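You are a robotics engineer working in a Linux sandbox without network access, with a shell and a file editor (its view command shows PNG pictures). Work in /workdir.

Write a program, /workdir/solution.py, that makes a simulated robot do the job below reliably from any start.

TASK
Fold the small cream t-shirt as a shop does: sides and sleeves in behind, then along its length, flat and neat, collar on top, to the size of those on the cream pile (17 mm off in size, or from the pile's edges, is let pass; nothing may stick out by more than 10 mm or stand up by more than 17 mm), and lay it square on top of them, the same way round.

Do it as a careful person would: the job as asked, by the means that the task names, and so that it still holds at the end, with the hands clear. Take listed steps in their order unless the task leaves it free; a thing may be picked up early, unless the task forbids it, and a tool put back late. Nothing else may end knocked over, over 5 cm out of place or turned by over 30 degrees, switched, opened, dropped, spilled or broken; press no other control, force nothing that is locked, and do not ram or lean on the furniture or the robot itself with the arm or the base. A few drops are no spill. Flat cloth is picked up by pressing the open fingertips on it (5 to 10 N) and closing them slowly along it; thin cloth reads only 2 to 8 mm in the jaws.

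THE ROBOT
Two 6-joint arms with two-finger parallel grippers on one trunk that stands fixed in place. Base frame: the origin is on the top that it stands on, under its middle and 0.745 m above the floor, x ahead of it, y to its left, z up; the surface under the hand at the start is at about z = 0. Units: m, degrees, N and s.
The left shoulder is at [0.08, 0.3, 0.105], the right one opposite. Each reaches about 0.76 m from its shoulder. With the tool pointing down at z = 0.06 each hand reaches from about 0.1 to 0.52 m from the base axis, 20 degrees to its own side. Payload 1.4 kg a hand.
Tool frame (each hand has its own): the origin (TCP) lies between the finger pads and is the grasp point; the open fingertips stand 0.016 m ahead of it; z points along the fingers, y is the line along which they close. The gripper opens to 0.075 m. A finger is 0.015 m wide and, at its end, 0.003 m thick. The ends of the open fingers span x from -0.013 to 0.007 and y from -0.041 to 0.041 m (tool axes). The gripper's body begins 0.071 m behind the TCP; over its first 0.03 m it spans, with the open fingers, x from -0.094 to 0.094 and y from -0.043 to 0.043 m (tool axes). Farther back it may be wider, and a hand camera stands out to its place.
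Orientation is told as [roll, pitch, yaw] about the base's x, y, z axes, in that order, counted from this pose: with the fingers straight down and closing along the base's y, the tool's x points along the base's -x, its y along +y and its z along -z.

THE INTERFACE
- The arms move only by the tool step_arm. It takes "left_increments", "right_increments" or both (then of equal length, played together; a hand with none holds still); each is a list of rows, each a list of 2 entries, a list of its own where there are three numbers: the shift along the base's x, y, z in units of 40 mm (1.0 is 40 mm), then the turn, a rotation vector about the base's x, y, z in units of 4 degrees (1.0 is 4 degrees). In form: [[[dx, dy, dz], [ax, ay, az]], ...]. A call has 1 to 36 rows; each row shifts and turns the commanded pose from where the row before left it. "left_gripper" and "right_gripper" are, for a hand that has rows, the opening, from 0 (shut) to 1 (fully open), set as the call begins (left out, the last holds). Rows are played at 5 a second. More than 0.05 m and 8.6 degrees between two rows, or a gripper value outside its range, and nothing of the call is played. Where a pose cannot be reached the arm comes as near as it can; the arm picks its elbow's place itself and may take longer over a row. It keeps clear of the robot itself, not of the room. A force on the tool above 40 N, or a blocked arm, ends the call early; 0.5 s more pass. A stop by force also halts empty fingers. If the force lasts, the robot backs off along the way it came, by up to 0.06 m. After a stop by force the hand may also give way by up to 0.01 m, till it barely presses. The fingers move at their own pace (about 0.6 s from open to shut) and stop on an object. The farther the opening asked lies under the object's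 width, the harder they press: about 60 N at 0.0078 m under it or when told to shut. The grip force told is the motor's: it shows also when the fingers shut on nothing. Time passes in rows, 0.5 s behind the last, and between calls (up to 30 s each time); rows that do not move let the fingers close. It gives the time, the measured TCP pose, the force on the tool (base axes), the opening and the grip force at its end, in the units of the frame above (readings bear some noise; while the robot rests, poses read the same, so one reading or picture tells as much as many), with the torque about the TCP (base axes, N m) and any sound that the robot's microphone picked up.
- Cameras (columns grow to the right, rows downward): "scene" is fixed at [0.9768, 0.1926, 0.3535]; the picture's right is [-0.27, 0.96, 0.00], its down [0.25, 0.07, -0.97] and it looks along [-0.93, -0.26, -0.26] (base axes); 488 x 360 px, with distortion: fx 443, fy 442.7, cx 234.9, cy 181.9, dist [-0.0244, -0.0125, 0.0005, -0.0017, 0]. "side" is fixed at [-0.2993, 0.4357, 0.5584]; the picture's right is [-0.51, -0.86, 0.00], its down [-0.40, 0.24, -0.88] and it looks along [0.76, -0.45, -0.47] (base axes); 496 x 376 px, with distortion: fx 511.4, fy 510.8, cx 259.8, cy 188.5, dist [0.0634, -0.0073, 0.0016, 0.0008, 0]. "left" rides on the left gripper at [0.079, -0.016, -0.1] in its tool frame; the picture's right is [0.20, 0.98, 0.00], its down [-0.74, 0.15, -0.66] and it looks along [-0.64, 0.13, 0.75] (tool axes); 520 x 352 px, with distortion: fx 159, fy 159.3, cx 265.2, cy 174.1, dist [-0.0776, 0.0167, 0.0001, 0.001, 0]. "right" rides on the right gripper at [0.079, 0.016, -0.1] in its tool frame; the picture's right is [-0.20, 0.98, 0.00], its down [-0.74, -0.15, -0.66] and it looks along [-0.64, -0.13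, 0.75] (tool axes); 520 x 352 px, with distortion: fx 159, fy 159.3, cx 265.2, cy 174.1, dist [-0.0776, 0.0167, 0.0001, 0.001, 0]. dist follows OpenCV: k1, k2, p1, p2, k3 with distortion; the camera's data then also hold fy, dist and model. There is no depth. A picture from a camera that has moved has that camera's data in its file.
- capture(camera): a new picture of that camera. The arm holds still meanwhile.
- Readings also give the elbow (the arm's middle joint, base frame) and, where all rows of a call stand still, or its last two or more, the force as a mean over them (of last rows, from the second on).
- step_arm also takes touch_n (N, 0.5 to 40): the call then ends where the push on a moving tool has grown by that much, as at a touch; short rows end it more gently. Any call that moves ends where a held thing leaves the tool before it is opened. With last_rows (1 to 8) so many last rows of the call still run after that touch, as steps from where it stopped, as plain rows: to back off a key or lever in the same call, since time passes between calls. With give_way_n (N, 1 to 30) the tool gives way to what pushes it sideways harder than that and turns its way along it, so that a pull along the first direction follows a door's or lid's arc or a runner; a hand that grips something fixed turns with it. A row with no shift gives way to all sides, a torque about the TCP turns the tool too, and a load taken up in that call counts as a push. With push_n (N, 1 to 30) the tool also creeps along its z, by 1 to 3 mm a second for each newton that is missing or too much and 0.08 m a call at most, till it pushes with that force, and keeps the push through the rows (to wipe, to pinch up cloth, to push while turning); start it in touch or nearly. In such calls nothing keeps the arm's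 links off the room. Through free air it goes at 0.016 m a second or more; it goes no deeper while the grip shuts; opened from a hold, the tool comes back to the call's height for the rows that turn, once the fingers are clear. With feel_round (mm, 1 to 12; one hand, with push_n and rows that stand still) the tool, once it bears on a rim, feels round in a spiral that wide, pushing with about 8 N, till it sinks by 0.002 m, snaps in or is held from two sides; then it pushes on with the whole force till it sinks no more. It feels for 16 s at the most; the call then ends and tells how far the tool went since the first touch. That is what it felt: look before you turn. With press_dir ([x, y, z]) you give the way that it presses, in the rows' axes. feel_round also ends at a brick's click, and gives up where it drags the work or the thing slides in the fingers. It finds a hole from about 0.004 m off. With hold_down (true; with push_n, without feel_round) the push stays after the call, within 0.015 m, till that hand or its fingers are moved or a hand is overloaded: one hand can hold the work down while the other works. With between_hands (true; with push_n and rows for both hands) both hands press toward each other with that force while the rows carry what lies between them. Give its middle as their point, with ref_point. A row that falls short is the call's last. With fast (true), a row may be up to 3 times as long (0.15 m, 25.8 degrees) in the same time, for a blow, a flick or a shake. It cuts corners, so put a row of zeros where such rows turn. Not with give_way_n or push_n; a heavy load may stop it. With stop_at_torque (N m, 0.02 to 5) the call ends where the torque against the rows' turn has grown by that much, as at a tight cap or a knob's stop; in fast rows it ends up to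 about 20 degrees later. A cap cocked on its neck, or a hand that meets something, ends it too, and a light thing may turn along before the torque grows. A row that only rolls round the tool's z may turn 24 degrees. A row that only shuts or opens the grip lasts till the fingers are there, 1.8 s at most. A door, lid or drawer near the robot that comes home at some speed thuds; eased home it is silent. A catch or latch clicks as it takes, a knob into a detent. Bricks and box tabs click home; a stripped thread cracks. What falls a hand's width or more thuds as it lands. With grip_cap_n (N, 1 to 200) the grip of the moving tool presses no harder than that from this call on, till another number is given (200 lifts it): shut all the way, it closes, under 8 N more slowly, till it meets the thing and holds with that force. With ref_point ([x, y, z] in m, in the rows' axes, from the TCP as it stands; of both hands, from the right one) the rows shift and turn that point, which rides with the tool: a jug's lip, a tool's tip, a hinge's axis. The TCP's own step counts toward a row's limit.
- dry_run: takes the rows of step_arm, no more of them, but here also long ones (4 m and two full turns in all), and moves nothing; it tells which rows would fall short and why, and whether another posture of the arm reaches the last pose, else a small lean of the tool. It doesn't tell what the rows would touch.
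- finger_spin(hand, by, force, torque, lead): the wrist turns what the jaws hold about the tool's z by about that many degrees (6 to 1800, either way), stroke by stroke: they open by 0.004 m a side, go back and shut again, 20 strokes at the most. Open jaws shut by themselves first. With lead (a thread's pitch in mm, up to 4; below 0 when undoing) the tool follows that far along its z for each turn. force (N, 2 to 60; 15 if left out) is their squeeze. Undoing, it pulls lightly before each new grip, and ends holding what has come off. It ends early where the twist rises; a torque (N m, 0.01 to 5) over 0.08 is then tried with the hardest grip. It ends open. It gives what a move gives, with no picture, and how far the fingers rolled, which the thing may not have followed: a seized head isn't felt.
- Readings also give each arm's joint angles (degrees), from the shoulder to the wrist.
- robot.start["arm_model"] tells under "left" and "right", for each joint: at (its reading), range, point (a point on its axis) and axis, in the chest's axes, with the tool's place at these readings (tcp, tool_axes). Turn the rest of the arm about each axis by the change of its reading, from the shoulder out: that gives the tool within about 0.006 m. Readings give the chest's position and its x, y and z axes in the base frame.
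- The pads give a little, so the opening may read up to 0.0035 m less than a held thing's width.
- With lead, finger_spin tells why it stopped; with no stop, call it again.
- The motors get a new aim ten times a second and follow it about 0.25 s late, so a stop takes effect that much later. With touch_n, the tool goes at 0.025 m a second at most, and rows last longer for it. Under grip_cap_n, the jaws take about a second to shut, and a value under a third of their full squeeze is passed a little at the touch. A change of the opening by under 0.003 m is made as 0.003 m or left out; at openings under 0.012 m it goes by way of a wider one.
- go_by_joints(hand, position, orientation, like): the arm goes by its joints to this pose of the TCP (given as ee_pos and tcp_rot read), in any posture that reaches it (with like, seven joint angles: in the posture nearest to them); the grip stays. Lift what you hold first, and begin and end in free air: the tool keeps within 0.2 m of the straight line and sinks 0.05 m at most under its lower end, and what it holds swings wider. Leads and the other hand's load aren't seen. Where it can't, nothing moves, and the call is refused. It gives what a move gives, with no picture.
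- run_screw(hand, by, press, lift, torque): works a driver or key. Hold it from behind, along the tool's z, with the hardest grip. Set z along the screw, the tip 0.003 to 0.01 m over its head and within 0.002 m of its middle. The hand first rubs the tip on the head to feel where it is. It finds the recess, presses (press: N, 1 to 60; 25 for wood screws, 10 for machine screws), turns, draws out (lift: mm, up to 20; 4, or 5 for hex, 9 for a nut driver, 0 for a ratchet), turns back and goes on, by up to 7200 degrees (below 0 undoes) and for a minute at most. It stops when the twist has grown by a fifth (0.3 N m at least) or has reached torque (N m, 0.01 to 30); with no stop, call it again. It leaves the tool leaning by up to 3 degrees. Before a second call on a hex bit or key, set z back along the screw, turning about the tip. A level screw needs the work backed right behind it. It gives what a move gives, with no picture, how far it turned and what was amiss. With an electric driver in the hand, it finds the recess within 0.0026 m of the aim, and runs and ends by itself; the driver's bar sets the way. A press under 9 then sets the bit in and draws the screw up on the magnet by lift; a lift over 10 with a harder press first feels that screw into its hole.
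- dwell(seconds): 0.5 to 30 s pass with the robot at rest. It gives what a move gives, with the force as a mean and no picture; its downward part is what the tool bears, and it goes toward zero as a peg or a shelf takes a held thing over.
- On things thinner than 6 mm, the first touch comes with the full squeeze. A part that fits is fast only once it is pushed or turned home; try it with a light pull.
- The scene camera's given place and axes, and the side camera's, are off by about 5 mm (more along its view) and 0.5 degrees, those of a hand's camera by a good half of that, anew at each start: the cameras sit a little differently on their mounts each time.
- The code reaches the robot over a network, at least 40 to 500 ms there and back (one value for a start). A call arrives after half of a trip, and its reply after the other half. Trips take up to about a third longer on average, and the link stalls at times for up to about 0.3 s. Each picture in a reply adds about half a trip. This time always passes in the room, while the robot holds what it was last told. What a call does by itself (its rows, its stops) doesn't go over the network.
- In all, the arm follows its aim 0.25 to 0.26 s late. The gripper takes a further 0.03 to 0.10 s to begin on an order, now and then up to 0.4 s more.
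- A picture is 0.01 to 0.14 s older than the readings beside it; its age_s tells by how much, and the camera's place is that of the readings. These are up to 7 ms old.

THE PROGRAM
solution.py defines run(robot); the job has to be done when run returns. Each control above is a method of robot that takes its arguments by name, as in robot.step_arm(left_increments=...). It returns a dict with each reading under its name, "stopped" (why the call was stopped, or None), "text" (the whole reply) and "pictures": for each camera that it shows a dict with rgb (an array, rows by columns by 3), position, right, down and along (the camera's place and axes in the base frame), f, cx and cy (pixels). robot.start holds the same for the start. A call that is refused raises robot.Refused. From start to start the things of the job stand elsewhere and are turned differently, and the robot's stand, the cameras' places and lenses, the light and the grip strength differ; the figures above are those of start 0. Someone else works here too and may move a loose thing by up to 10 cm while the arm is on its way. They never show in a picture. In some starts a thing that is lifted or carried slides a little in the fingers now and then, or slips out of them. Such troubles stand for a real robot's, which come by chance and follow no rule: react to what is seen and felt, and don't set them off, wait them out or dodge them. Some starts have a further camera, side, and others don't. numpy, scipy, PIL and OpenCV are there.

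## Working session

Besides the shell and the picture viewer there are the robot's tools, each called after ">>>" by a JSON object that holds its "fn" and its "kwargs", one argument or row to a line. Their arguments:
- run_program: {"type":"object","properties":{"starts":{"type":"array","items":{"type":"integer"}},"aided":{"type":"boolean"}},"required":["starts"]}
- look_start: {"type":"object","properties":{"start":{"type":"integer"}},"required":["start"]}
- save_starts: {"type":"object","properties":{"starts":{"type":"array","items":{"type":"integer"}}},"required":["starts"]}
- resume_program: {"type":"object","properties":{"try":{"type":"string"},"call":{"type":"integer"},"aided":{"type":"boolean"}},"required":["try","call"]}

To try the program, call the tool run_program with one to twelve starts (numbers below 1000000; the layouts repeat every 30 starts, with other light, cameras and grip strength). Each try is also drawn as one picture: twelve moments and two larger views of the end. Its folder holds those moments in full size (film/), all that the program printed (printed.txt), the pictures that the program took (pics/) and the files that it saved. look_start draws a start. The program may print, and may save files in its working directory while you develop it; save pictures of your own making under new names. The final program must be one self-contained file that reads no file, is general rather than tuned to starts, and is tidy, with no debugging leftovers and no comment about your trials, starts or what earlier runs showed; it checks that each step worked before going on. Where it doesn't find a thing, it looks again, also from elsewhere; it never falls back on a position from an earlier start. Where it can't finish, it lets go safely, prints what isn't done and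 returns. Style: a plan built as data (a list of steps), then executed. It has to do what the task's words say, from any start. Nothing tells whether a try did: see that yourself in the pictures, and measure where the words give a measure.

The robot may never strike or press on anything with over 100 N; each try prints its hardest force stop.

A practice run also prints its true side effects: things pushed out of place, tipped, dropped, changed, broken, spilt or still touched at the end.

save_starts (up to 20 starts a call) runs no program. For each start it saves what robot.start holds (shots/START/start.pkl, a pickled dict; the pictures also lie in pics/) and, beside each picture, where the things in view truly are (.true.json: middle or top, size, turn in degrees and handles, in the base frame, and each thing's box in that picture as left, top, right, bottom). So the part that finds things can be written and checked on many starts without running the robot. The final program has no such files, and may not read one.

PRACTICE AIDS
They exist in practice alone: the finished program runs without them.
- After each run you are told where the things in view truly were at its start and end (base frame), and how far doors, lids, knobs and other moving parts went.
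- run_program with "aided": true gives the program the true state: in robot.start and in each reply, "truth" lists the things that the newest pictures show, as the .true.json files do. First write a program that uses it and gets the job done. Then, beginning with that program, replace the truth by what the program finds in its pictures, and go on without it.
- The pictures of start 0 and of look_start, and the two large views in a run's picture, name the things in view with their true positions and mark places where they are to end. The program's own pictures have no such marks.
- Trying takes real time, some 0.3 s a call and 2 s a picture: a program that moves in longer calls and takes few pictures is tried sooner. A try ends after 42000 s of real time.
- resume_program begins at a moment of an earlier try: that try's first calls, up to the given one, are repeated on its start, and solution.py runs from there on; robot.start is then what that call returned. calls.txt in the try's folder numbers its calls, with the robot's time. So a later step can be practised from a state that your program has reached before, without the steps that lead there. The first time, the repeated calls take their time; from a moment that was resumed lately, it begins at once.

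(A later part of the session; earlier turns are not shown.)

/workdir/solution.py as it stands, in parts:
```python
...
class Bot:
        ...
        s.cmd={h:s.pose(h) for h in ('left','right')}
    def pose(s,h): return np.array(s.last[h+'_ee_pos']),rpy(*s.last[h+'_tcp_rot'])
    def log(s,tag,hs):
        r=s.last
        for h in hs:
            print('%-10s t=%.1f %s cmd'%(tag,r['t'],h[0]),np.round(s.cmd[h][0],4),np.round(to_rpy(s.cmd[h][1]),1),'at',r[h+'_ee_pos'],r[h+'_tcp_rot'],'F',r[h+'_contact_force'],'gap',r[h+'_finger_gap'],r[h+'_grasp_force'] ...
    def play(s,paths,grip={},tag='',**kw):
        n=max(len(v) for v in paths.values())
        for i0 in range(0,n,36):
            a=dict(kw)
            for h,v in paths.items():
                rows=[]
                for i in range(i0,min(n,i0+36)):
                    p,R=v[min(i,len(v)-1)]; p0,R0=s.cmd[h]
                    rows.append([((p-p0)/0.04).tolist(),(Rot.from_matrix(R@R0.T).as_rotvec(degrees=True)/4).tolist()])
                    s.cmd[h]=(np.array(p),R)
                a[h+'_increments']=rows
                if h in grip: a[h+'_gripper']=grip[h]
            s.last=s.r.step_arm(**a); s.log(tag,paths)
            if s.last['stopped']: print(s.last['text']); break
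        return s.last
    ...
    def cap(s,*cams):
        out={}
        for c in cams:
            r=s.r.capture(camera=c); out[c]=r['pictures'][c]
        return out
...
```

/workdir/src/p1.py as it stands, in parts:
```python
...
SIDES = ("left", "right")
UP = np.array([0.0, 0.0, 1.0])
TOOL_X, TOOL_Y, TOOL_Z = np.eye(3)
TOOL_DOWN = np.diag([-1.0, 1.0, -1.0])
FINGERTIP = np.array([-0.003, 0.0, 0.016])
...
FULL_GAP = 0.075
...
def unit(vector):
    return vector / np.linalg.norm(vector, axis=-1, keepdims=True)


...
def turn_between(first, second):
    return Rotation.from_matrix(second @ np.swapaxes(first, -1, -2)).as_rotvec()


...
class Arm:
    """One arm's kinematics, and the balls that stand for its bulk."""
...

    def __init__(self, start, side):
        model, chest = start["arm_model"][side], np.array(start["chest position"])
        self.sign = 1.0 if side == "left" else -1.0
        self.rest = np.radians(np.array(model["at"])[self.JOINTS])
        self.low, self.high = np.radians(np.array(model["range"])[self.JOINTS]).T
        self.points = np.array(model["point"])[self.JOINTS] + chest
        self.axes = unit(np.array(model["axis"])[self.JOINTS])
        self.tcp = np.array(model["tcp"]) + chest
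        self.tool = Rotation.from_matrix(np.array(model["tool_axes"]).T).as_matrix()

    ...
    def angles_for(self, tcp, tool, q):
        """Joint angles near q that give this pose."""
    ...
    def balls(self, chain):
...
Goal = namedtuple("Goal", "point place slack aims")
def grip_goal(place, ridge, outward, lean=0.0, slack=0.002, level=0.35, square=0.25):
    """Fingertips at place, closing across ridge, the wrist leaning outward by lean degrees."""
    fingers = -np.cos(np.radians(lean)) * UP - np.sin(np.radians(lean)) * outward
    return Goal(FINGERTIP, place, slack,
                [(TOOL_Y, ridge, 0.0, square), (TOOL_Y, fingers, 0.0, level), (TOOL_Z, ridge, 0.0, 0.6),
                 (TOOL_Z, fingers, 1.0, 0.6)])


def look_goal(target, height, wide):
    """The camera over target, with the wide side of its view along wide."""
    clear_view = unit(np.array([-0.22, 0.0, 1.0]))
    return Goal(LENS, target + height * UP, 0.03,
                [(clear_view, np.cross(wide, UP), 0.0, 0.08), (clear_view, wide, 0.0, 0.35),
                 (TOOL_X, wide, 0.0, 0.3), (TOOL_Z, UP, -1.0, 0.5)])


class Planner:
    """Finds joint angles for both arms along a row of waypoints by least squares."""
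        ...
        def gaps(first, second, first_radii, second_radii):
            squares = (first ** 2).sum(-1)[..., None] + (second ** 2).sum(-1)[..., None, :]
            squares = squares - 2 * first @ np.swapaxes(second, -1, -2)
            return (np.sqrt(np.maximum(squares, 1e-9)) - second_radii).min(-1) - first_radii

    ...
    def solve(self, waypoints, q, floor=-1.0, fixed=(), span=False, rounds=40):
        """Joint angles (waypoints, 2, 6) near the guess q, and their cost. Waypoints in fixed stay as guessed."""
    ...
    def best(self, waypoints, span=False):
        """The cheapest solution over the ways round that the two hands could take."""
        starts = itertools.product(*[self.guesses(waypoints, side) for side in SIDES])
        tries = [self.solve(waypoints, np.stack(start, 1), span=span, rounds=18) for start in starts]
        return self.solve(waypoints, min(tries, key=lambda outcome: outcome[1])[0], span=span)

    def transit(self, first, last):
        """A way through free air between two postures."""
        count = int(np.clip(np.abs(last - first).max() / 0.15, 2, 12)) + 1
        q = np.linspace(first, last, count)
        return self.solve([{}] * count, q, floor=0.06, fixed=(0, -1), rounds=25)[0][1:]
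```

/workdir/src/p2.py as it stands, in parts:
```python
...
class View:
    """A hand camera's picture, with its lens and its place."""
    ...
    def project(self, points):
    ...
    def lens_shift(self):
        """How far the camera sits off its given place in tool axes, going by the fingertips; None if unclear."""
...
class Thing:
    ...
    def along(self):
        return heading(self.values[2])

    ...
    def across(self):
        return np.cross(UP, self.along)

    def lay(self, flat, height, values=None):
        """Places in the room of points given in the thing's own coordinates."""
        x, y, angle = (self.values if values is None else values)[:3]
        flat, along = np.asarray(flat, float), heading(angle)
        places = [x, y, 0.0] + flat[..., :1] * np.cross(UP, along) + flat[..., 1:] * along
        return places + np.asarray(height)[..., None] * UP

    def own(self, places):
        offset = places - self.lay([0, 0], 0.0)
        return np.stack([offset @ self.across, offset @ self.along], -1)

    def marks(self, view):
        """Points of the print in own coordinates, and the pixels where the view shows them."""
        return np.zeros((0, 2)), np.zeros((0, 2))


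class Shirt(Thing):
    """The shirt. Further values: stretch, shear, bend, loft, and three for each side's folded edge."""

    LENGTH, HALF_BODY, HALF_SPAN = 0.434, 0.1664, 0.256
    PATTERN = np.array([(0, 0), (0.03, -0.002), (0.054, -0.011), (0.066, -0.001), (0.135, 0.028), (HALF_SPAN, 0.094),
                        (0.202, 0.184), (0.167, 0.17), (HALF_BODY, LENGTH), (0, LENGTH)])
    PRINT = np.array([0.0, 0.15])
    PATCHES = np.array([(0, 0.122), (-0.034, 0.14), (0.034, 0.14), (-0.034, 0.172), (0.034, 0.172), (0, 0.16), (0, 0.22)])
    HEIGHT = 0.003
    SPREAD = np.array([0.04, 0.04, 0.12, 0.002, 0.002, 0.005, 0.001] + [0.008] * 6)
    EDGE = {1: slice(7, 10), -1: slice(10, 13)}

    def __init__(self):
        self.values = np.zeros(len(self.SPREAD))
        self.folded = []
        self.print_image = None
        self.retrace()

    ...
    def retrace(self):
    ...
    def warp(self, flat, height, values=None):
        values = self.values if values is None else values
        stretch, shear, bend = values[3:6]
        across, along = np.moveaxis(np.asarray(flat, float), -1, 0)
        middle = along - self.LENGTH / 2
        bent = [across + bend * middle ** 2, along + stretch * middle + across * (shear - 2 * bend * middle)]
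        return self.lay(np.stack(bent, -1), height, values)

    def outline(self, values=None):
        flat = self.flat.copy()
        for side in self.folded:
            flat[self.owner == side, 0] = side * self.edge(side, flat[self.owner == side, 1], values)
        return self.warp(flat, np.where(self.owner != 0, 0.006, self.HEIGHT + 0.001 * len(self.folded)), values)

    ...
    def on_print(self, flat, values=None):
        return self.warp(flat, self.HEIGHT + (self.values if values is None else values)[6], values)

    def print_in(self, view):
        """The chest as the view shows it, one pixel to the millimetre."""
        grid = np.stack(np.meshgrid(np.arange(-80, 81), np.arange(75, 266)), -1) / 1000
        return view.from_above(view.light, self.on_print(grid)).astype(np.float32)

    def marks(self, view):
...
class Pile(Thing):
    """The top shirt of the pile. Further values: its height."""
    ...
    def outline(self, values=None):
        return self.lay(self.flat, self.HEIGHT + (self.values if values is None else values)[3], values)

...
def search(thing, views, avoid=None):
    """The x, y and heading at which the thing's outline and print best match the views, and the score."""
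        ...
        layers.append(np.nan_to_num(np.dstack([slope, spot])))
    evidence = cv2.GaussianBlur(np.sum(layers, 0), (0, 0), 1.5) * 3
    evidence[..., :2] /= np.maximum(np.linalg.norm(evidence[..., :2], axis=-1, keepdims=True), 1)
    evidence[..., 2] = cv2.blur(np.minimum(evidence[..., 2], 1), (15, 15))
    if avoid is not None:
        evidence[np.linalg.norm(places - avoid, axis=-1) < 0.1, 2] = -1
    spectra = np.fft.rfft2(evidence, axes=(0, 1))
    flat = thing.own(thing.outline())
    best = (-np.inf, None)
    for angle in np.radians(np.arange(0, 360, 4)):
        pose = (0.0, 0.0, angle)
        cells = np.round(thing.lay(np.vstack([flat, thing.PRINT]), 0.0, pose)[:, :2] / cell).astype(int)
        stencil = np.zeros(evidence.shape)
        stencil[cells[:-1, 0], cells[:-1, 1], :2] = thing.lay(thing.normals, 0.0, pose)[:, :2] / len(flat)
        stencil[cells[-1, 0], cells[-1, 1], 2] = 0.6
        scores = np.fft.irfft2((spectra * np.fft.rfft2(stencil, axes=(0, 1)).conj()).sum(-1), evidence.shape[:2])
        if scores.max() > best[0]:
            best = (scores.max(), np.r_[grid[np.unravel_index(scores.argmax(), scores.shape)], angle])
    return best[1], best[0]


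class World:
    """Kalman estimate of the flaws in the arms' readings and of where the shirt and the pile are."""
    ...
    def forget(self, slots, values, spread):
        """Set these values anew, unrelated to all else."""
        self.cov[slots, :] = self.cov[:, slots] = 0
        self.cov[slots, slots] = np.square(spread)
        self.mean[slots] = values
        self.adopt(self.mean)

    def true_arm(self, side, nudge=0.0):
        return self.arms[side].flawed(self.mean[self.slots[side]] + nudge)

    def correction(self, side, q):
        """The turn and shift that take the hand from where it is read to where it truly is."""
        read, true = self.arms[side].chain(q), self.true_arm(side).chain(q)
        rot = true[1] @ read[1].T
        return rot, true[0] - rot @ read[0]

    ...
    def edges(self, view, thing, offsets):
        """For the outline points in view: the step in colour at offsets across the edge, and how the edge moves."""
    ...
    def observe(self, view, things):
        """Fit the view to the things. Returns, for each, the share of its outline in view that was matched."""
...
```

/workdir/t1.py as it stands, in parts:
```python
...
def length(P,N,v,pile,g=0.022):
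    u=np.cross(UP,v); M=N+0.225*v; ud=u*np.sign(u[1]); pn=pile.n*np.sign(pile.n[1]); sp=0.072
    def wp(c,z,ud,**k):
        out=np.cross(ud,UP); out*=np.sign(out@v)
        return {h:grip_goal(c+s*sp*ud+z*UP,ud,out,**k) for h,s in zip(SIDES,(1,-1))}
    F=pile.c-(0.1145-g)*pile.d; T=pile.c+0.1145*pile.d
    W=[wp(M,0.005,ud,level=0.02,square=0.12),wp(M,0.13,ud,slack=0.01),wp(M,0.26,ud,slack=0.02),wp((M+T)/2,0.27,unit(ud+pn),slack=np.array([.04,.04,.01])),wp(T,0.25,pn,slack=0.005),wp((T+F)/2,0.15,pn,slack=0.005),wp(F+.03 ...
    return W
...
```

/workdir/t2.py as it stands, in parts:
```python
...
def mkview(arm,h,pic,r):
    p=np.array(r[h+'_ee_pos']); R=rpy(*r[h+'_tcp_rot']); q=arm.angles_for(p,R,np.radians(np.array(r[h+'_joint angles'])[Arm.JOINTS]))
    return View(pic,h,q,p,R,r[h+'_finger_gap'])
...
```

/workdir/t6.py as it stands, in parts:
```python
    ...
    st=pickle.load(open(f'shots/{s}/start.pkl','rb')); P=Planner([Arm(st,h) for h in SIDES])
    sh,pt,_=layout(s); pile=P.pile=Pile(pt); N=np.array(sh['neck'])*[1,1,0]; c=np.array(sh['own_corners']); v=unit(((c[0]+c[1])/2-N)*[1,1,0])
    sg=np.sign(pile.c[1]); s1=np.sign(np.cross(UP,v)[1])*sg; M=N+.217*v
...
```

```bash
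cd /workdir/src; python - <<'E'
s=open('p2.py').read()
a=s.index('    PATTERN = np.array([(0, 0), (0.03'); b=s.index('    PRINT = np.array([0.0, 0.15])')
s=s[:a]+'''    PATTERN = np.array([(0, 0.001), (0.03, -0.002), (0.054, -0.012), (0.066, -0.001), (0.135, 0.0275), (0.165, 0.042),
                        (HALF_SPAN, 0.095), (0.202, 0.184), (0.166, 0.17), (HALF_BODY, LENGTH), (0, LENGTH)])
'''+s[b:]
s=s.replace("SPREAD = np.array([0.04, 0.04, 0.12, 0.002, 0.002, 0.005, 0.001] + [0.008] * 6)","SPREAD = np.array([0.04, 0.04, 0.12] + [0.0003] * 4 + [0.008] * 6)")
s=s.replace("    best = (-np.inf, None)\n","    best, middle = (-np.inf, None), (grid[..., 0] > 0.05) & (np.abs(grid[..., 1]) < 0.55)\n")
s=s.replace("        if scores.max() > best[0]:","        scores *= middle\n        if scores.max() > best[0]:")
open('p2.py','w').write(s)
E
cat > p3.py <<'E'


# -------------------------------------------------------------------- motion

class Rig:
    """Moves the arms along joint paths, always onward from where they are read to be."""

    TRAIL = np.radians([0.3, 0.8, 0.95, 0.75, 0.6, 0.55])
    ROW_TIME, MOST_ROWS = 0.2, 36

    def __init__(self, robot):
        self.robot = robot
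        self.arms = [Arm(robot.start, side) for side in SIDES]
        self.trailing = np.zeros((2, 6))
        self.read(robot.start)
        self.mounts, self.lens_shifts = {}, {side: [] for side in SIDES}
        for side, (tcp, tool) in zip(SIDES, self.poses):
            picture = robot.start["pictures"].get(side) or robot.capture(camera=side)["pictures"][side]
            axes = np.column_stack([picture[name] for name in ("right", "down", "along")])
            self.mounts[side] = tool.T @ (picture["position"] - tcp), tool.T @ axes

    def read(self, reply):
        self.reply = reply
        self.poses = [(np.array(reply[side + "_ee_pos"]),
                       Rotation.from_euler("xyz", reply[side + "_tcp_rot"], degrees=True).as_matrix() @ TOOL_DOWN)
                      for side in SIDES]
        self.q = np.array([arm.angles_for(*pose, np.radians(reply[side + "_joint angles"])[Arm.JOINTS])
                           for side, arm, pose in zip(SIDES, self.arms, self.poses)])
        self.gaps = np.array([reply[side + "_finger_gap"] for side in SIDES])

    def play(self, rows, opening=None, **options):
        """Play {side: rows of (shift in m, turn in rad)}; opening is the gap in m. False if it was cut short."""
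        for first in range(0, len(next(iter(rows.values()))), self.MOST_ROWS):
            call = dict(options)
            for side, steps in rows.items():
                scaled = np.asarray(steps)[first:first + self.MOST_ROWS] / [[0.04], [np.radians(4)]]
                call[side + "_increments"] = scaled.tolist()
                if opening is not None:
                    call[side + "_gripper"] = min(1.0, opening / FULL_GAP)
            self.read(self.robot.step_arm(**call))
            if self.reply["stopped"] or "short" in self.reply["text"]:
                return False
        return True

    def hold(self, count, sides=SIDES, **options):
        return self.play({side: np.zeros((count, 2, 3)) for side in sides}, **options)

    def rise(self, height, sides=SIDES):
        """Straight up, which also takes back the depth that a push has left in the command."""
        before = self.q
        self.play({side: [[height / 3 * UP, np.zeros(3)]] * 3 for side in sides})
        self.trailing = np.where(np.abs(self.q - before) > 0.002, np.sign(self.q - before), self.trailing)

    def follow(self, path, speed=0.2, settle=0, **options):
        """Go through the postures of path, easing in and out and leading each joint by its friction."""
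        path = np.concatenate([[self.q], path])
        tcps = np.stack([arm.chain(path[:, k])[0] for k, arm in enumerate(self.arms)], 1)
        times = np.maximum(np.linalg.norm(np.diff(tcps, axis=0), axis=-1).max(1) / speed,
                           np.abs(np.diff(path, axis=0)).max((1, 2)) / 0.45)
        times = np.r_[0, np.cumsum(times + 1e-3)]
        pace = np.convolve(np.ones(int(np.ceil(times[-1] / self.ROW_TIME))), [1, 1])
        moments = np.r_[0, np.cumsum(pace) / pace.sum() * times[-1], [times[-1]] * settle]
        postures = np.apply_along_axis(lambda angles: np.interp(moments, times, angles), 0, path)
        commands = [postures[0] + self.TRAIL * self.trailing]
        for posture, change in zip(postures[1:], np.diff(postures, axis=0)):
            self.trailing = np.clip(self.trailing + change / 0.002, -1, 1)
            commands.append(posture + self.TRAIL * self.trailing)
        rows = {}
        for k, (side, arm) in enumerate(zip(SIDES, self.arms)):
            tcp, tool = arm.chain(np.array(commands)[:, k])[:2]
            rows[side] = np.stack([np.diff(tcp, axis=0), turn_between(tool[:-1], tool[1:])], 1)
        return self.play(rows, **options)

    def view(self, side):
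        k = SIDES.index(side)
        picture = self.robot.capture(camera=side)["pictures"][side]
        offset, axes = self.mounts[side]
        tool = np.column_stack([picture[name] for name in ("right", "down", "along")]) @ axes.T
        tool = Rotation.from_matrix(tool).as_matrix()
        tcp = picture["position"] - tool @ offset
        view = View(picture, side, self.arms[k].angles_for(tcp, tool, self.q[k]), tcp, tool, self.gaps[k])
        shift = view.lens_shift() if view.gap > 0.02 else None
        if shift is not None:
            self.lens_shifts[side].append(shift)
        if self.lens_shifts[side]:
            view.read_place += tool @ np.median(self.lens_shifts[side], 0)
        view.obstacles = self.arms[1 - k].balls(self.arms[1 - k].chain(self.q[1 - k]))
        return view


# ----------------------------------------------------------------------- job

class Job:
    """The steps of the job."""

    PINCH_GAP, PRESS = 0.045, 7.0
    SIDE_GRIPS = (0.04, 0.405)
    HALF_WIDTHS = (0.096, 0.088)
    SIDE_LIFTS = (0.17, 0.115)
    SIDE_LEAN = 30
    CROSS_LINE, CROSS_INSET, CROSS_GAP = 0.226, 0.02, 0.05

    def __init__(self, robot):
        self.rig = Rig(robot)
        self.world = World(self.rig.arms)
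        self.planner = Planner(self.rig.arms)
        self.shirt, self.pile = self.world.shirt, self.world.pile

    def tips(self):
        """Where the fingertips truly are."""
        chains = [arm.chain(q) for arm, q in zip(self.planner.true_arms, self.rig.q)]
        return np.array([tcp + tool @ FINGERTIP for tcp, tool, _, _ in chains])

    def travel(self, posture, **options):
        """Through free air to a posture, with a wider berth each time that the way is cut short."""
        for wariness in (0.0, 0.015, 0.03):
            self.planner.wariness = wariness
            arrived = self.rig.follow(self.planner.transit(self.rig.q, posture), speed=0.22, settle=1, **options)
            self.planner.wariness = 0.0
            if arrived:
                return

    def fit(self, views, things):
        shares = [self.world.observe(view, things) for view in views]
        self.planner.true_arms = [self.world.true_arm(side) for side in SIDES]
        return np.array(shares)

    def look(self, things):
        return self.fit([self.rig.view(side) for side in SIDES], things)

    def look_from(self, goals):
        self.travel(self.planner.best([goals])[0][0], opening=FULL_GAP)
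        return [self.rig.view(side) for side in SIDES]

    def survey(self):
        views = []
        for left, right in ((0.3, -0.08), (0.08, -0.3)):
            views += self.look_from({side: look_goal(np.array([0.34, y, 0.0]), 0.33, TOOL_X)
                                     for side, y in zip(SIDES, (left, right))})
        pose, _ = search(self.shirt, views)
        self.world.forget(self.world.slots[self.shirt][:3], pose, Shirt.SPREAD[:3])
        self.fit(views, [self.shirt])
        pose, _ = search(self.pile, views, self.shirt.on_print(Shirt.PRINT))
        self.world.forget(self.world.slots[self.pile][:3], pose, Pile.SPREAD[:3])
        self.keep_clear_of_pile()
        near, far = SIDES[::1 if pose[1] > 0 else -1]
        views = self.look_from({near: look_goal(self.pile.lay([0, 0], 0.0), 0.27, self.pile.across),
                                far: look_goal(self.shirt.lay(Shirt.PRINT, 0.0), 0.22, self.shirt.across)})
        self.fit(views, [self.shirt, self.pile])
        self.shirt.print_image = self.shirt.print_in(views[SIDES.index(far)])

    def keep_clear_of_pile(self):
        """The pile is an obstacle, and the room is not taken to go on much beyond it."""
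        reach = self.pile.outline()[:, 1]
        self.planner.pile = self.pile
        self.planner.bounds = [min(-0.43, reach.min() - 0.04), max(0.43, reach.max() + 0.04)]

    def pinch(self, grips, onward, posture, opening, least):
        """Pinch up the cloth where grips() says: {side: (place, ridge, outward)}."""
        def plan(height, guess):
            spots = grips()
            down = {side: grip_goal(place + height * UP, ridge, outward, slack=0.0007, level=0.015, square=0.12)
                    for side, (place, ridge, outward) in spots.items()}
            return self.planner.solve([down] + onward(spots), guess)[0]

        posture = plan(0.05, posture)
        self.travel(posture[0], opening=opening)
        self.look([self.shirt])
        for height in (0.025, 0.008):
            posture = plan(height, posture)
            self.rig.follow(posture[:1], speed=0.06, settle=1)
            self.look([self.shirt])
        for _ in range(3):
            misses = self.tips() - [grips()[side][0] for side in SIDES]
            if max(abs(miss @ grips()[side][2]) for side, miss in zip(SIDES, misses)) < 0.002:
                break
            self.rig.follow([plan(0.025, posture)[0], plan(0.008, posture)[0]], speed=0.06, settle=1)
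            self.look([self.shirt])
        self.rig.hold(8, push_n=self.PRESS, press_dir=[0, 0, -1])
        self.look([self.shirt])
        places = self.tips()
        self.rig.hold(6, push_n=self.PRESS, press_dir=[0, 0, -1], opening=0.0)
        self.rig.rise(0.03)
        return places, posture

    def fold_side(self, next_to_pile):
        shirt = self.shirt
        toward = np.sign(self.pile.values[1])
        side = int(np.sign(shirt.across[1]) * toward * (1 if next_to_pile else -1))
        ridge_height = self.PINCH_GAP / 2 - 0.003
        flat = np.array([[side * width, along] for width, along in zip(self.HALF_WIDTHS, self.SIDE_GRIPS)])

        def grips(hands):
            return {hand: (place, shirt.along, side * shirt.across) for hand, place in zip(hands, shirt.warp(flat, 0.003))}

        def goals(spots, hands, lift, shift=(0.0, 0.0), height=0.0, **options):
            return {hand: grip_goal(spots[hand][0] + lift * top * (UP - spots[hand][2]) + move + height * UP,
                                    *spots[hand][1:], **options)
                    for hand, top, move in zip(hands, self.SIDE_LIFTS, shift)}

        def drag(spots, hands):
            """How far each hand draws the shirt, to bring it to the middle of the table."""
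            if not next_to_pile:
                return np.zeros((2, 3))
            places = np.array([spots[hand][0] for hand in hands])
            edge = min(0.075, np.abs(self.pile.outline()[:, 1]).min() - 0.07)
            distance = max(0.0, edge - toward * places[:, 1].mean())
            swing = np.clip(-np.arctan(shirt.along[1] / shirt.along[0]), -distance, distance) * 0.7
            return distance * side * shirt.across + swing * np.cross(UP, places - places.mean(0))

        def onward(spots, hands):
            shift = drag(spots, hands)
            return [goals(spots, hands, 0.5, slack=0.008), goals(spots, hands, 1.0, slack=0.004),
                    goals(spots, hands, 0.55, slack=0.004), goals(spots, hands, 0.15, slack=0.003, lean=self.SIDE_LEAN / 2),
                    goals(spots, hands, 0.0, shift, 0.012, lean=self.SIDE_LEAN)]

        choices = [(hands, *self.planner.best([goals(grips(hands), hands, 0.0, level=0.015, square=0.12)]
                                              + onward(grips(hands), hands))) for hands in (SIDES, SIDES[::-1])]
        hands, posture, _ = min(choices, key=lambda choice: choice[2])
        places, posture = self.pinch(lambda: grips(hands), lambda spots: onward(spots, hands), posture, self.PINCH_GAP, 0.002)
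        spots = {hand: (place * [1, 1, 0] + 0.003 * UP, shirt.along, side * shirt.across) for hand, place in zip(SIDES, places)}
        posture[0] = self.rig.q
        posture = self.planner.solve([{}] + onward(spots, hands), posture, fixed=[0], span=[0, 1, 1, 1, 1, 1])[0]
        self.rig.follow(posture[1:3], speed=0.12, settle=1)
        self.rig.follow(posture[3:], speed=0.1)
        before = shirt.own(places)
        self.let_go(side * shirt.across)
        self.note_fold(side, before, places, spots, drag(spots, hands), hands, ridge_height)

    def note_fold(self, side, flat, places, spots, shift, hands, ridge_height):
        """Tell the estimate what the fold should have done, then look at what it did."""
        shirt, world = self.shirt, self.world
        ends = np.array([spots[hand][0] + move for hand, move in zip(hands, shift)]) + ridge_height * side * shirt.across
        flat = flat[[SIDES.index(hand) for hand in hands]]
        way, own_way = ends[1] - ends[0], flat[1] - flat[0]
        angle = np.arctan2(way[1], way[0]) - np.arctan2(own_way[0], own_way[1])
        origin = ends[0] - shirt.lay(flat[0], 0.0, (0.0, 0.0, angle))
        slots = world.slots[shirt]
        world.forget(slots[:7], [*origin[:2], angle, 0, 0, 0, 0.003 * (len(shirt.folded) + 1)],
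                     [0.015, 0.015, 0.04, 0.006, 0.015, 0.04, 0.003])
        line = np.polyfit(flat[:, 1], side * flat[:, 0], 1)
        shirt.folded.append(side)
        world.forget(slots[Shirt.EDGE[side]], [*np.polyval(line, [0, Shirt.LENGTH]), 0.0], [0.008, 0.008, 0.005])
        for other in shirt.folded[:-1]:
            world.forget(slots[Shirt.EDGE[other]], shirt.values[Shirt.EDGE[other]], [0.008, 0.008, 0.005])
        shirt.retrace()
        self.look_over_shirt()

    def look_over_shirt(self):
        shirt = self.shirt
        sign = np.sign(shirt.across[1])
        views = self.look_from({side: look_goal(shirt.lay([way * sign * 0.07, 0.22], 0.0), 0.27, shirt.along)
                                for side, way in zip(SIDES, (1, -1))})
        return self.fit(views, [shirt])

    def let_go(self, outward):
        """Open a little and draw the fingers off the fold, outward and up."""
        self.rig.hold(3, opening=0.028)
        tips, chains = self.tips(), [arm.chain(q) for arm, q in zip(self.planner.true_arms, self.rig.q)]
        waypoints = [{side: Goal(FINGERTIP, tip - back * chain[1][:, 2] + rise * UP + 0.008 * outward, 0.004,
                                 [(TOOL_Z, axis, chain[1][:, 2] @ axis, 0.15) for axis in np.eye(3)]
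                                 + [(TOOL_Y, chain[1][:, 0], 0.0, 0.1)])
                      for side, tip, chain in zip(SIDES, tips, chains)} for back, rise in ((0.03, 0.004), (0.04, 0.04))]
        self.rig.follow(self.planner.solve(waypoints, np.array([self.rig.q] * 2))[0], speed=0.08)

    def cross_grips(self):
        """The two places to pinch for the fold along the length."""
        shirt = self.shirt
        middle = lambda along: shirt.warp([(shirt.edge(1, along) - shirt.edge(-1, along)) / 2, along], 0.008)
        way = unit(middle(Shirt.LENGTH - 0.02) - middle(0.02))
        half = (shirt.edge(1, self.CROSS_LINE) + shirt.edge(-1, self.CROSS_LINE)) / 2 - self.CROSS_INSET
        ridge = np.cross(UP, way) * np.sign(way[0])
        return {side: (middle(self.CROSS_LINE) + sign * half * ridge, ridge, way) for side, sign in zip(SIDES, (1, -1))}

    def carry_and_lay(self, spots):
        """Waypoints from the pinch on the table to the folded edge of the pile."""
        pile = self.pile
        (first, ridge, way), second = spots["left"], spots["right"][0]
        start, half = (first + second) / 2 * [1, 1, 0], np.linalg.norm(first - second) / 2
        pile_ridge = pile.across * np.sign(pile.across @ ridge)
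        ridge_height = self.CROSS_GAP / 2 - 0.003
        hang = self.CROSS_LINE + 0.01 - ridge_height
        end = pile.lay([0, Pile.LENGTH / 2 - ridge_height], pile.top)

        def pair(middle, share, **options):
            line, outward = unit(ridge + share * (pile_ridge - ridge)), unit(way + share * (pile.along - way))
            return {side: grip_goal(middle + sign * half * line, line, outward, **options) for side, sign in zip(SIDES, (1, -1))}

        over = end - (hang + 0.01) * pile.along + (hang + 0.015) * UP
        wide = np.array([0.03, 0.03, 0.006])
        return [pair(start + 0.12 * UP, 0, slack=0.008), pair(start + (hang + 0.02) * UP, 0, slack=wide),
                pair((start + over) / 2 * [1, 1, 0] + over[2] * UP + 0.005 * UP, 0.5, slack=wide), pair(over, 1, slack=0.005),
                pair(end - (hang - 0.04) * pile.along + (hang - 0.02) * UP, 1, slack=0.004),
                pair(end - 0.11 * pile.along + 0.11 * UP, 1, slack=0.004),
                pair(end - 0.04 * pile.along + 0.045 * UP, 1, slack=0.003), pair(end + 0.02 * UP, 1, lean=25)]

    def cross_plan(self):
        spots = self.cross_grips()
        down = {side: grip_goal(*spot, level=0.015, square=0.12) for side, spot in spots.items()}
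        return self.planner.best([down] + self.carry_and_lay(spots), span=True)[0]

    def check_pile(self):
        """Look at the pile from the very postures in which the shirt will be laid on it."""
        posture = self.cross_plan()
        for index in (5, 6):
            self.travel(posture[index], opening=FULL_GAP)
            self.look([self.pile])
        self.keep_clear_of_pile()

    def fold_onto_pile(self):
        places, posture = self.pinch(self.cross_grips, self.carry_and_lay, self.cross_plan(), self.CROSS_GAP, 0.004)
        spots = {side: (place, *self.cross_grips()[side][1:]) for side, place in zip(SIDES, places)}
        posture[0] = self.rig.q
        posture = self.planner.solve([{}] + self.carry_and_lay(spots), posture, fixed=[0], span=[0] + [1] * 8)[0]
        self.rig.follow(posture[1:3], speed=0.1, settle=1)
        self.rig.follow(posture[3:5], speed=0.1, settle=3)
        self.rig.follow(posture[5:], speed=0.08)
        self.let_go(self.pile.along)

    def inspect(self):
        near, far = SIDES[::1 if self.pile.values[1] > 0 else -1]
        self.look_from({near: look_goal(self.pile.lay([0, 0], 0.0), 0.27, self.pile.across),
                        far: look_goal(self.pile.lay([0, 0], 0.0) * [1, 0, 0], 0.2, TOOL_Y)})


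PLAN = [
    ("find the shirt and the pile", Job.survey, {}),
    ("fold the side next to the pile in behind", Job.fold_side, {"next_to_pile": True}),
    ("fold the other side in behind", Job.fold_side, {"next_to_pile": False}),
    ("look at the pile again", Job.check_pile, {}),
    ("fold the shirt along its length on to the pile", Job.fold_onto_pile, {}),
    ("check the result", Job.inspect, {}),
]


def run(robot):
    job = Job(robot)
    for index, (name, step, arguments) in enumerate(PLAN):
        step(job, **arguments)
E
cat > dev.py <<'E'


# ================= development only
import os, pickle, time, traceback
np.set_printoptions(precision=1, suppress=True, linewidth=220)
START = int(os.getcwd().split('start')[-1].split('_')[0]) if 'start' in os.getcwd() else -1
_f = open('log.txt', 'w'); _t0 = time.time(); _J = []; _n = [0]; _views = []
def log(*a): print(*a, file=_f, flush=True)
def _wrap(cls, name, before=None, after=None):
    orig = getattr(cls, name)
    def f(self, *a, **k):
        if before: before(self, *a, **k)
        r = orig(self, *a, **k)
        if after: after(self, r, *a, **k)
        return r
    setattr(cls, name, f); return f
def _snap(tag, cams=('scene', 'side')):
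    rig = _J[0].rig
    for c in cams:
        try: r = rig.robot.capture(camera=c)
        except Exception: continue
        _n[0] += 1; cv2.imwrite('s%03d_%s_%s.jpg' % (_n[0], tag, c), r['pictures'][c]['rgb'][:, :, ::-1], [1, 93])
        for t in r.get('truth', []):
            if 'small' in t['name'] and c == cams[-1]: log('   truth', tag, {k: v for k, v in t.items() if k not in ('name', 'box')})
def _play(rig, ok, rows, **k):
    r = rig.reply; j = _J[0]
    log('t%.1f w%.0f n%d' % (r['t'], time.time() - _t0, len(next(iter(rows.values())))), k or '', 'tips', *(j.tips() * 1e3), 'gap', rig.gaps * 1e3, 'F', *[r[s + '_contact_force'] for s in SIDES], '' if ok else 'CUT ' + r['text'][-260:].replace('\n', '/'))
_wrap(Rig, 'play', after=_play)
def _follow(rig, ok, path, **k):
    j = _J[0]; want = np.array([(lambda c: c[0] + c[1] @ FINGERTIP)(a.chain(q)) for a, q in zip(j.planner.true_arms, path[-1])])
    log('      miss', *((j.tips() - want) * 1e3), 'dq', np.degrees(np.abs(rig.q - path[-1]).max(1)))
    if rig.gaps.max() < 0.015: _snap('held')
_wrap(Rig, 'follow', after=_follow)
def _overlay(W, v, things, z=2):
    im = v.lens['rgb']; im = np.clip(im * (235 / np.percentile(im, 97)), 0, 255).astype(np.uint8)[:, :, ::-1]; im = cv2.resize(im, None, fx=z, fy=z, interpolation=cv2.INTER_CUBIC)
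    for t in things:
        seen = W.edges(v, t, np.arange(-2, 2.1))[3]
        for p, s in zip(v.project(t.outline()), seen): cv2.circle(im, tuple(np.round((p + .5) * z - .5).astype(int).tolist()), 2, (0, 200, 0) if s else (0, 0, 255), -1)
        for p in t.marks(v)[1]: cv2.circle(im, tuple(np.round((p + .5) * z - .5).astype(int).tolist()), 3, (255, 255, 0), 1)
    return im
def _obs(W, shares, v, things, **k):
    _n[0] += 1; cv2.imwrite('s%03d_fit_%s.jpg' % (_n[0], v.side), _overlay(W, v, things), [1, 85])
    rot, sh = W.correction(v.side, v.q); tip = rot @ (v.tcp + v.tool @ FINGERTIP) + sh; s = W.shirt.values
    log('   fit%d' % _n[0], v.side[0], np.array(shares) * 100, 'tip own', W.shirt.own(tip) * 1e3, 'z%.1f' % (tip[2] * 1e3), 'marks', len(W.shirt.marks(v)[0]), 'shirt', s[:3] * [1e3, 1e3, 57.3], s[3:] * 1e3 if W.shirt.folded else '', 'pile', W.pile.values * [1e3, 1e3, 57.3, 1e3])
    _views.append(dict(n=_n[0], pic=v.lens, side=v.side, q=v.q, tcp=v.tcp, tool=v.tool, gap=v.gap, place=v.place, axes=v.axes, read_place=v.read_place, obstacles=v.obstacles, shirt=s.copy(), folded=list(W.shirt.folded), pile=W.pile.values.copy()))
_wrap(World, 'observe', after=_obs)
_wrap(Job, '__init__', after=lambda j, r, robot: _J.append(j))
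_wrap(Job, 'let_go', after=lambda j, r, *a, **k: _snap('gone'))
def _inspect(j, r, **k): _snap('end', ('left', 'right', 'scene', 'side'))
def _step(name, fn):
    def f(job, **k):
        log('==', name); r = fn(job, **k)
        if fn.__name__ == 'inspect': _inspect(job, r)
        elif fn.__name__ == 'fold_side': _snap('fold')
        return r
    return f
PLAN[:] = [(n, _step(n, f), a) for n, f, a in PLAN]
_run = run
def run(robot):
    for k, v in VARY.get(START, {}).items(): setattr(Job, k, v)
    log('start', START, VARY.get(START))
    for t in robot.start.get('truth', []):
        if 'shirt' in t['name']: log('   truth', {k: v for k, v in t.items() if k in ('centre', 'yaw', 'neck', 'own_corners')})
    try: _run(robot)
    except Exception: log(traceback.format_exc()); print(traceback.format_exc()[-400:])
    pickle.dump(dict(views=_views, start={k: v for k, v in robot.start.items() if k != 'pictures'}), open('views.pkl', 'wb'))
E
echo 'VARY = {}' > vary.py
cat > ../build.sh <<'E'
#!/bin/bash
cd /workdir/src
if [ "$1" = final ]; then cat p1.py p2.py p3.py > ../solution.py; else cat p1.py p2.py p3.py dev.py vary.py > ../solution.py; fi
python -c "import ast;ast.parse(open('/workdir/solution.py').read())"
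E
chmod +x ../build.sh; ../build.sh; grep -h "short" /workdir/runs/006*/printed.txt | head -3; python - <<'E'
import pickle
d=pickle.load(open('/workdir/runs/007_start18/cal.pkl','rb')); print(d['recs'][3]['r']['text'])
E
```

```text
left hand out of reach, approached as far as the arm can: row 11 (row 11: the arm would meet the other arm; short by 0.03 m and 0.0 degrees)
right hand out of reach, approached as far as the arm can: row 11 (row 11: the arm would meet the other arm; short by 0.02 m and 2.0 degrees)
left hand out of reach, approached as far as the arm can: row 10 (row 10: the arm would meet the other arm; short by 0.021 m and 0.0 degrees)
t: 16.6
left_ee_pos: [0.2191, -0.0801, 0.1328]
left_tcp_rot: [-4.7, -9.4, 31.2]
left_contact_force: [-0.3, 2.0, -1.4]
left_mean force: [-0.61, 1.93, -0.83]
left_wrist_torque: [-0.04, -0.04, 0.02]
left_finger_gap: 0.0
left_grasp_force: 38.5
left_joint angles: [65.3, 27.6, 0.0, 67.4, 81.3, 99.8, 95.8]
left_elbow: [0.12, 0.171, 0.339]
right_ee_pos: [0.2997, -0.3604, 0.2016]
right_tcp_rot: [-0.4, -24.2, -0.3]
right_contact_force: [1.5, -0.5, 0.7]
right_mean force: [0.81, 0.44, 1.22]
right_wrist_torque: [0.0, 0.04, -0.05]
right_finger_gap: 0.075
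right_grasp_force: 0.1
right_joint angles: [-15.6, -15.2, 0.0, 100.6, 71.1, 84.1, -14.0]
right_elbow: [0.0129, -0.2868, 0.36]
left joints allow a turn about the tool's z of: [50.0, -20.0]
chest position: [-0.0001, 0.0001, 0.1051]
chest axes: [[1.0, 0.0, 0.0], [0.0, 1.0, 0.0], [0.0, 0.0, 1.0]]
```

>>> {"fn": "run_program", "kwargs": {
  "starts": [1,20,9],
  "aided": true
}}

```text
start 1: the program ran to its end; ended at 200 s after 120 calls; force stops 0; side effects: none; picture: runs/008_start1/film.png
truly, at the start (base frame, m): small cream t-shirt middle [0.431, -0.182, 0.002], its own corners (two of the hem, then the upper outer ends) [[0.222, 0.012, 0.002], [0.181, -0.318, 0.002], [0.513, -0.446, 0.003], [0.576, 0.054, 0.003]], the middle of its top edge [0.632, -0.207, 0.002], 100% lying open; folded cream t-shirt middle [0.364, 0.249, 0.031], turned -106.0 degrees; folded cream t-shirt middle [0.36, 0.242, 0.01], turned -109.0 degrees; paper offcut middle [0.28, -0.63, 0.015], its own corners [[0.223, -0.595, 0.015], [0.218, -0.655, 0.015], [0.337, -0.665, 0.015], [0.342, -0.605, 0.015]], 100% lying open
truly, at the end (base frame, m): small cream t-shirt middle [0.386, 0.304, 0.054], its own corners (two of the hem, then the upper outer ends) [[0.44, 0.335, 0.017], [0.412, 0.276, 0.043], [0.453, 0.208, 0.043], [0.438, 0.273, 0.043]], the middle of its top edge [0.491, 0.285, 0.01], 24% lying open; folded cream t-shirt middle [0.364, 0.249, 0.031], turned -106.0 degrees; folded cream t-shirt middle [0.36, 0.242, 0.01], turned -109.0 degrees
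truly, parts that move: desk fan vanes turns from 0 (shut) to 180 (open) degrees: 0 at the start, 0 to 0 on the way, 0 at the end

start 20: the program ran to its end; ended at 35 s after 13 calls; force stops 0; side effects: none; picture: runs/008_start20/film.png
truly, at the start (base frame, m): small cream t-shirt middle [0.318, 0.12, 0.002], its own corners (two of the hem, then the upper outer ends) [[0.559, -0.033, 0.002], [0.539, 0.299, 0.002], [0.189, 0.365, 0.003], [0.218, -0.139, 0.003]], the middle of its top edge [0.115, 0.108, 0.002], 100% lying open; folded cream t-shirt middle [0.466, -0.206, 0.031], turned 74.0 degrees; folded cream t-shirt middle [0.471, -0.198, 0.01], turned 71.0 degrees; paper offcut middle [0.42, 0.58, 0.015], its own corners [[0.477, 0.545, 0.015], [0.482, 0.605, 0.015], [0.363, 0.615, 0.015], [0.358, 0.555, 0.015]], 100% lying open; blank watercolour sheet middle [0.405, 0.73, 0.015], its own corners [[0.495, 0.675, 0.015], [0.489, 0.794, 0.015], [0.315, 0.785, 0.015], [0.321, 0.666, 0.015]], 100% lying open
truly, at the end (base frame, m): small cream t-shirt middle [0.318, 0.12, 0.002], its own corners (two of the hem, then the upper outer ends) [[0.559, -0.033, 0.002], [0.539, 0.299, 0.002], [0.189, 0.365, 0.003], [0.218, -0.139, 0.003]], the middle of its top edge [0.115, 0.108, 0.002], 100% lying open; folded cream t-shirt middle [0.466, -0.206, 0.031], turned 74.0 degrees; folded cream t-shirt middle [0.471, -0.198, 0.01], turned 71.0 degrees
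= orig(self, *a, **k)
  File "solution.py", line 725, in play
    self.read(self.robot.step_arm(**call))
              ~~~~~~~~~~~~~~~~~~~^^^^^^^^
           ~~~~~~~~~~~~^^
Refused: row 14 steps farther than a row can; nothing moved

start 9: the program ran to its end; ended at 153 s after 112 calls; force stops 0; side effects: none; picture: runs/008_start9/film.png
truly, at the start (base frame, m): small cream t-shirt middle [0.396, -0.146, 0.002], its own corners (two of the hem, then the upper outer ends) [[0.183, 0.044, 0.002], [0.148, -0.287, 0.002], [0.483, -0.408, 0.003], [0.537, 0.093, 0.003]], the middle of its top edge [0.598, -0.167, 0.002], 100% lying open; folded cream t-shirt middle [0.305, 0.273, 0.031], turned -83.0 degrees; folded cream t-shirt middle [0.307, 0.269, 0.01], turned -85.0 degrees; paper offcut middle [0.28, -0.58, 0.015], its own corners [[0.223, -0.545, 0.015], [0.218, -0.605, 0.015], [0.337, -0.615, 0.015], [0.342, -0.555, 0.015]], 100% lying open; desk fan middle [0.702, -0.595, 0.215], turned -20.0 degrees
truly, at the end (base frame, m): small cream t-shirt middle [0.292, 0.326, 0.062], its own corners (two of the hem, then the upper outer ends) [[0.337, 0.372, 0.013], [0.329, 0.296, 0.047], [0.366, 0.288, 0.045], [0.366, 0.295, 0.043]], the middle of its top edge [0.407, 0.368, 0.037], 18% lying open; folded cream t-shirt middle [0.305, 0.273, 0.031], turned -83.0 degrees; folded cream t-shirt middle [0.307, 0.269, 0.01], turned -85.0 degrees
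truly, parts that move: desk fan vanes turns from 0 (shut) to 180 (open) degrees: 0 at the start, 0 to 0 on the way, 0 at the end
```

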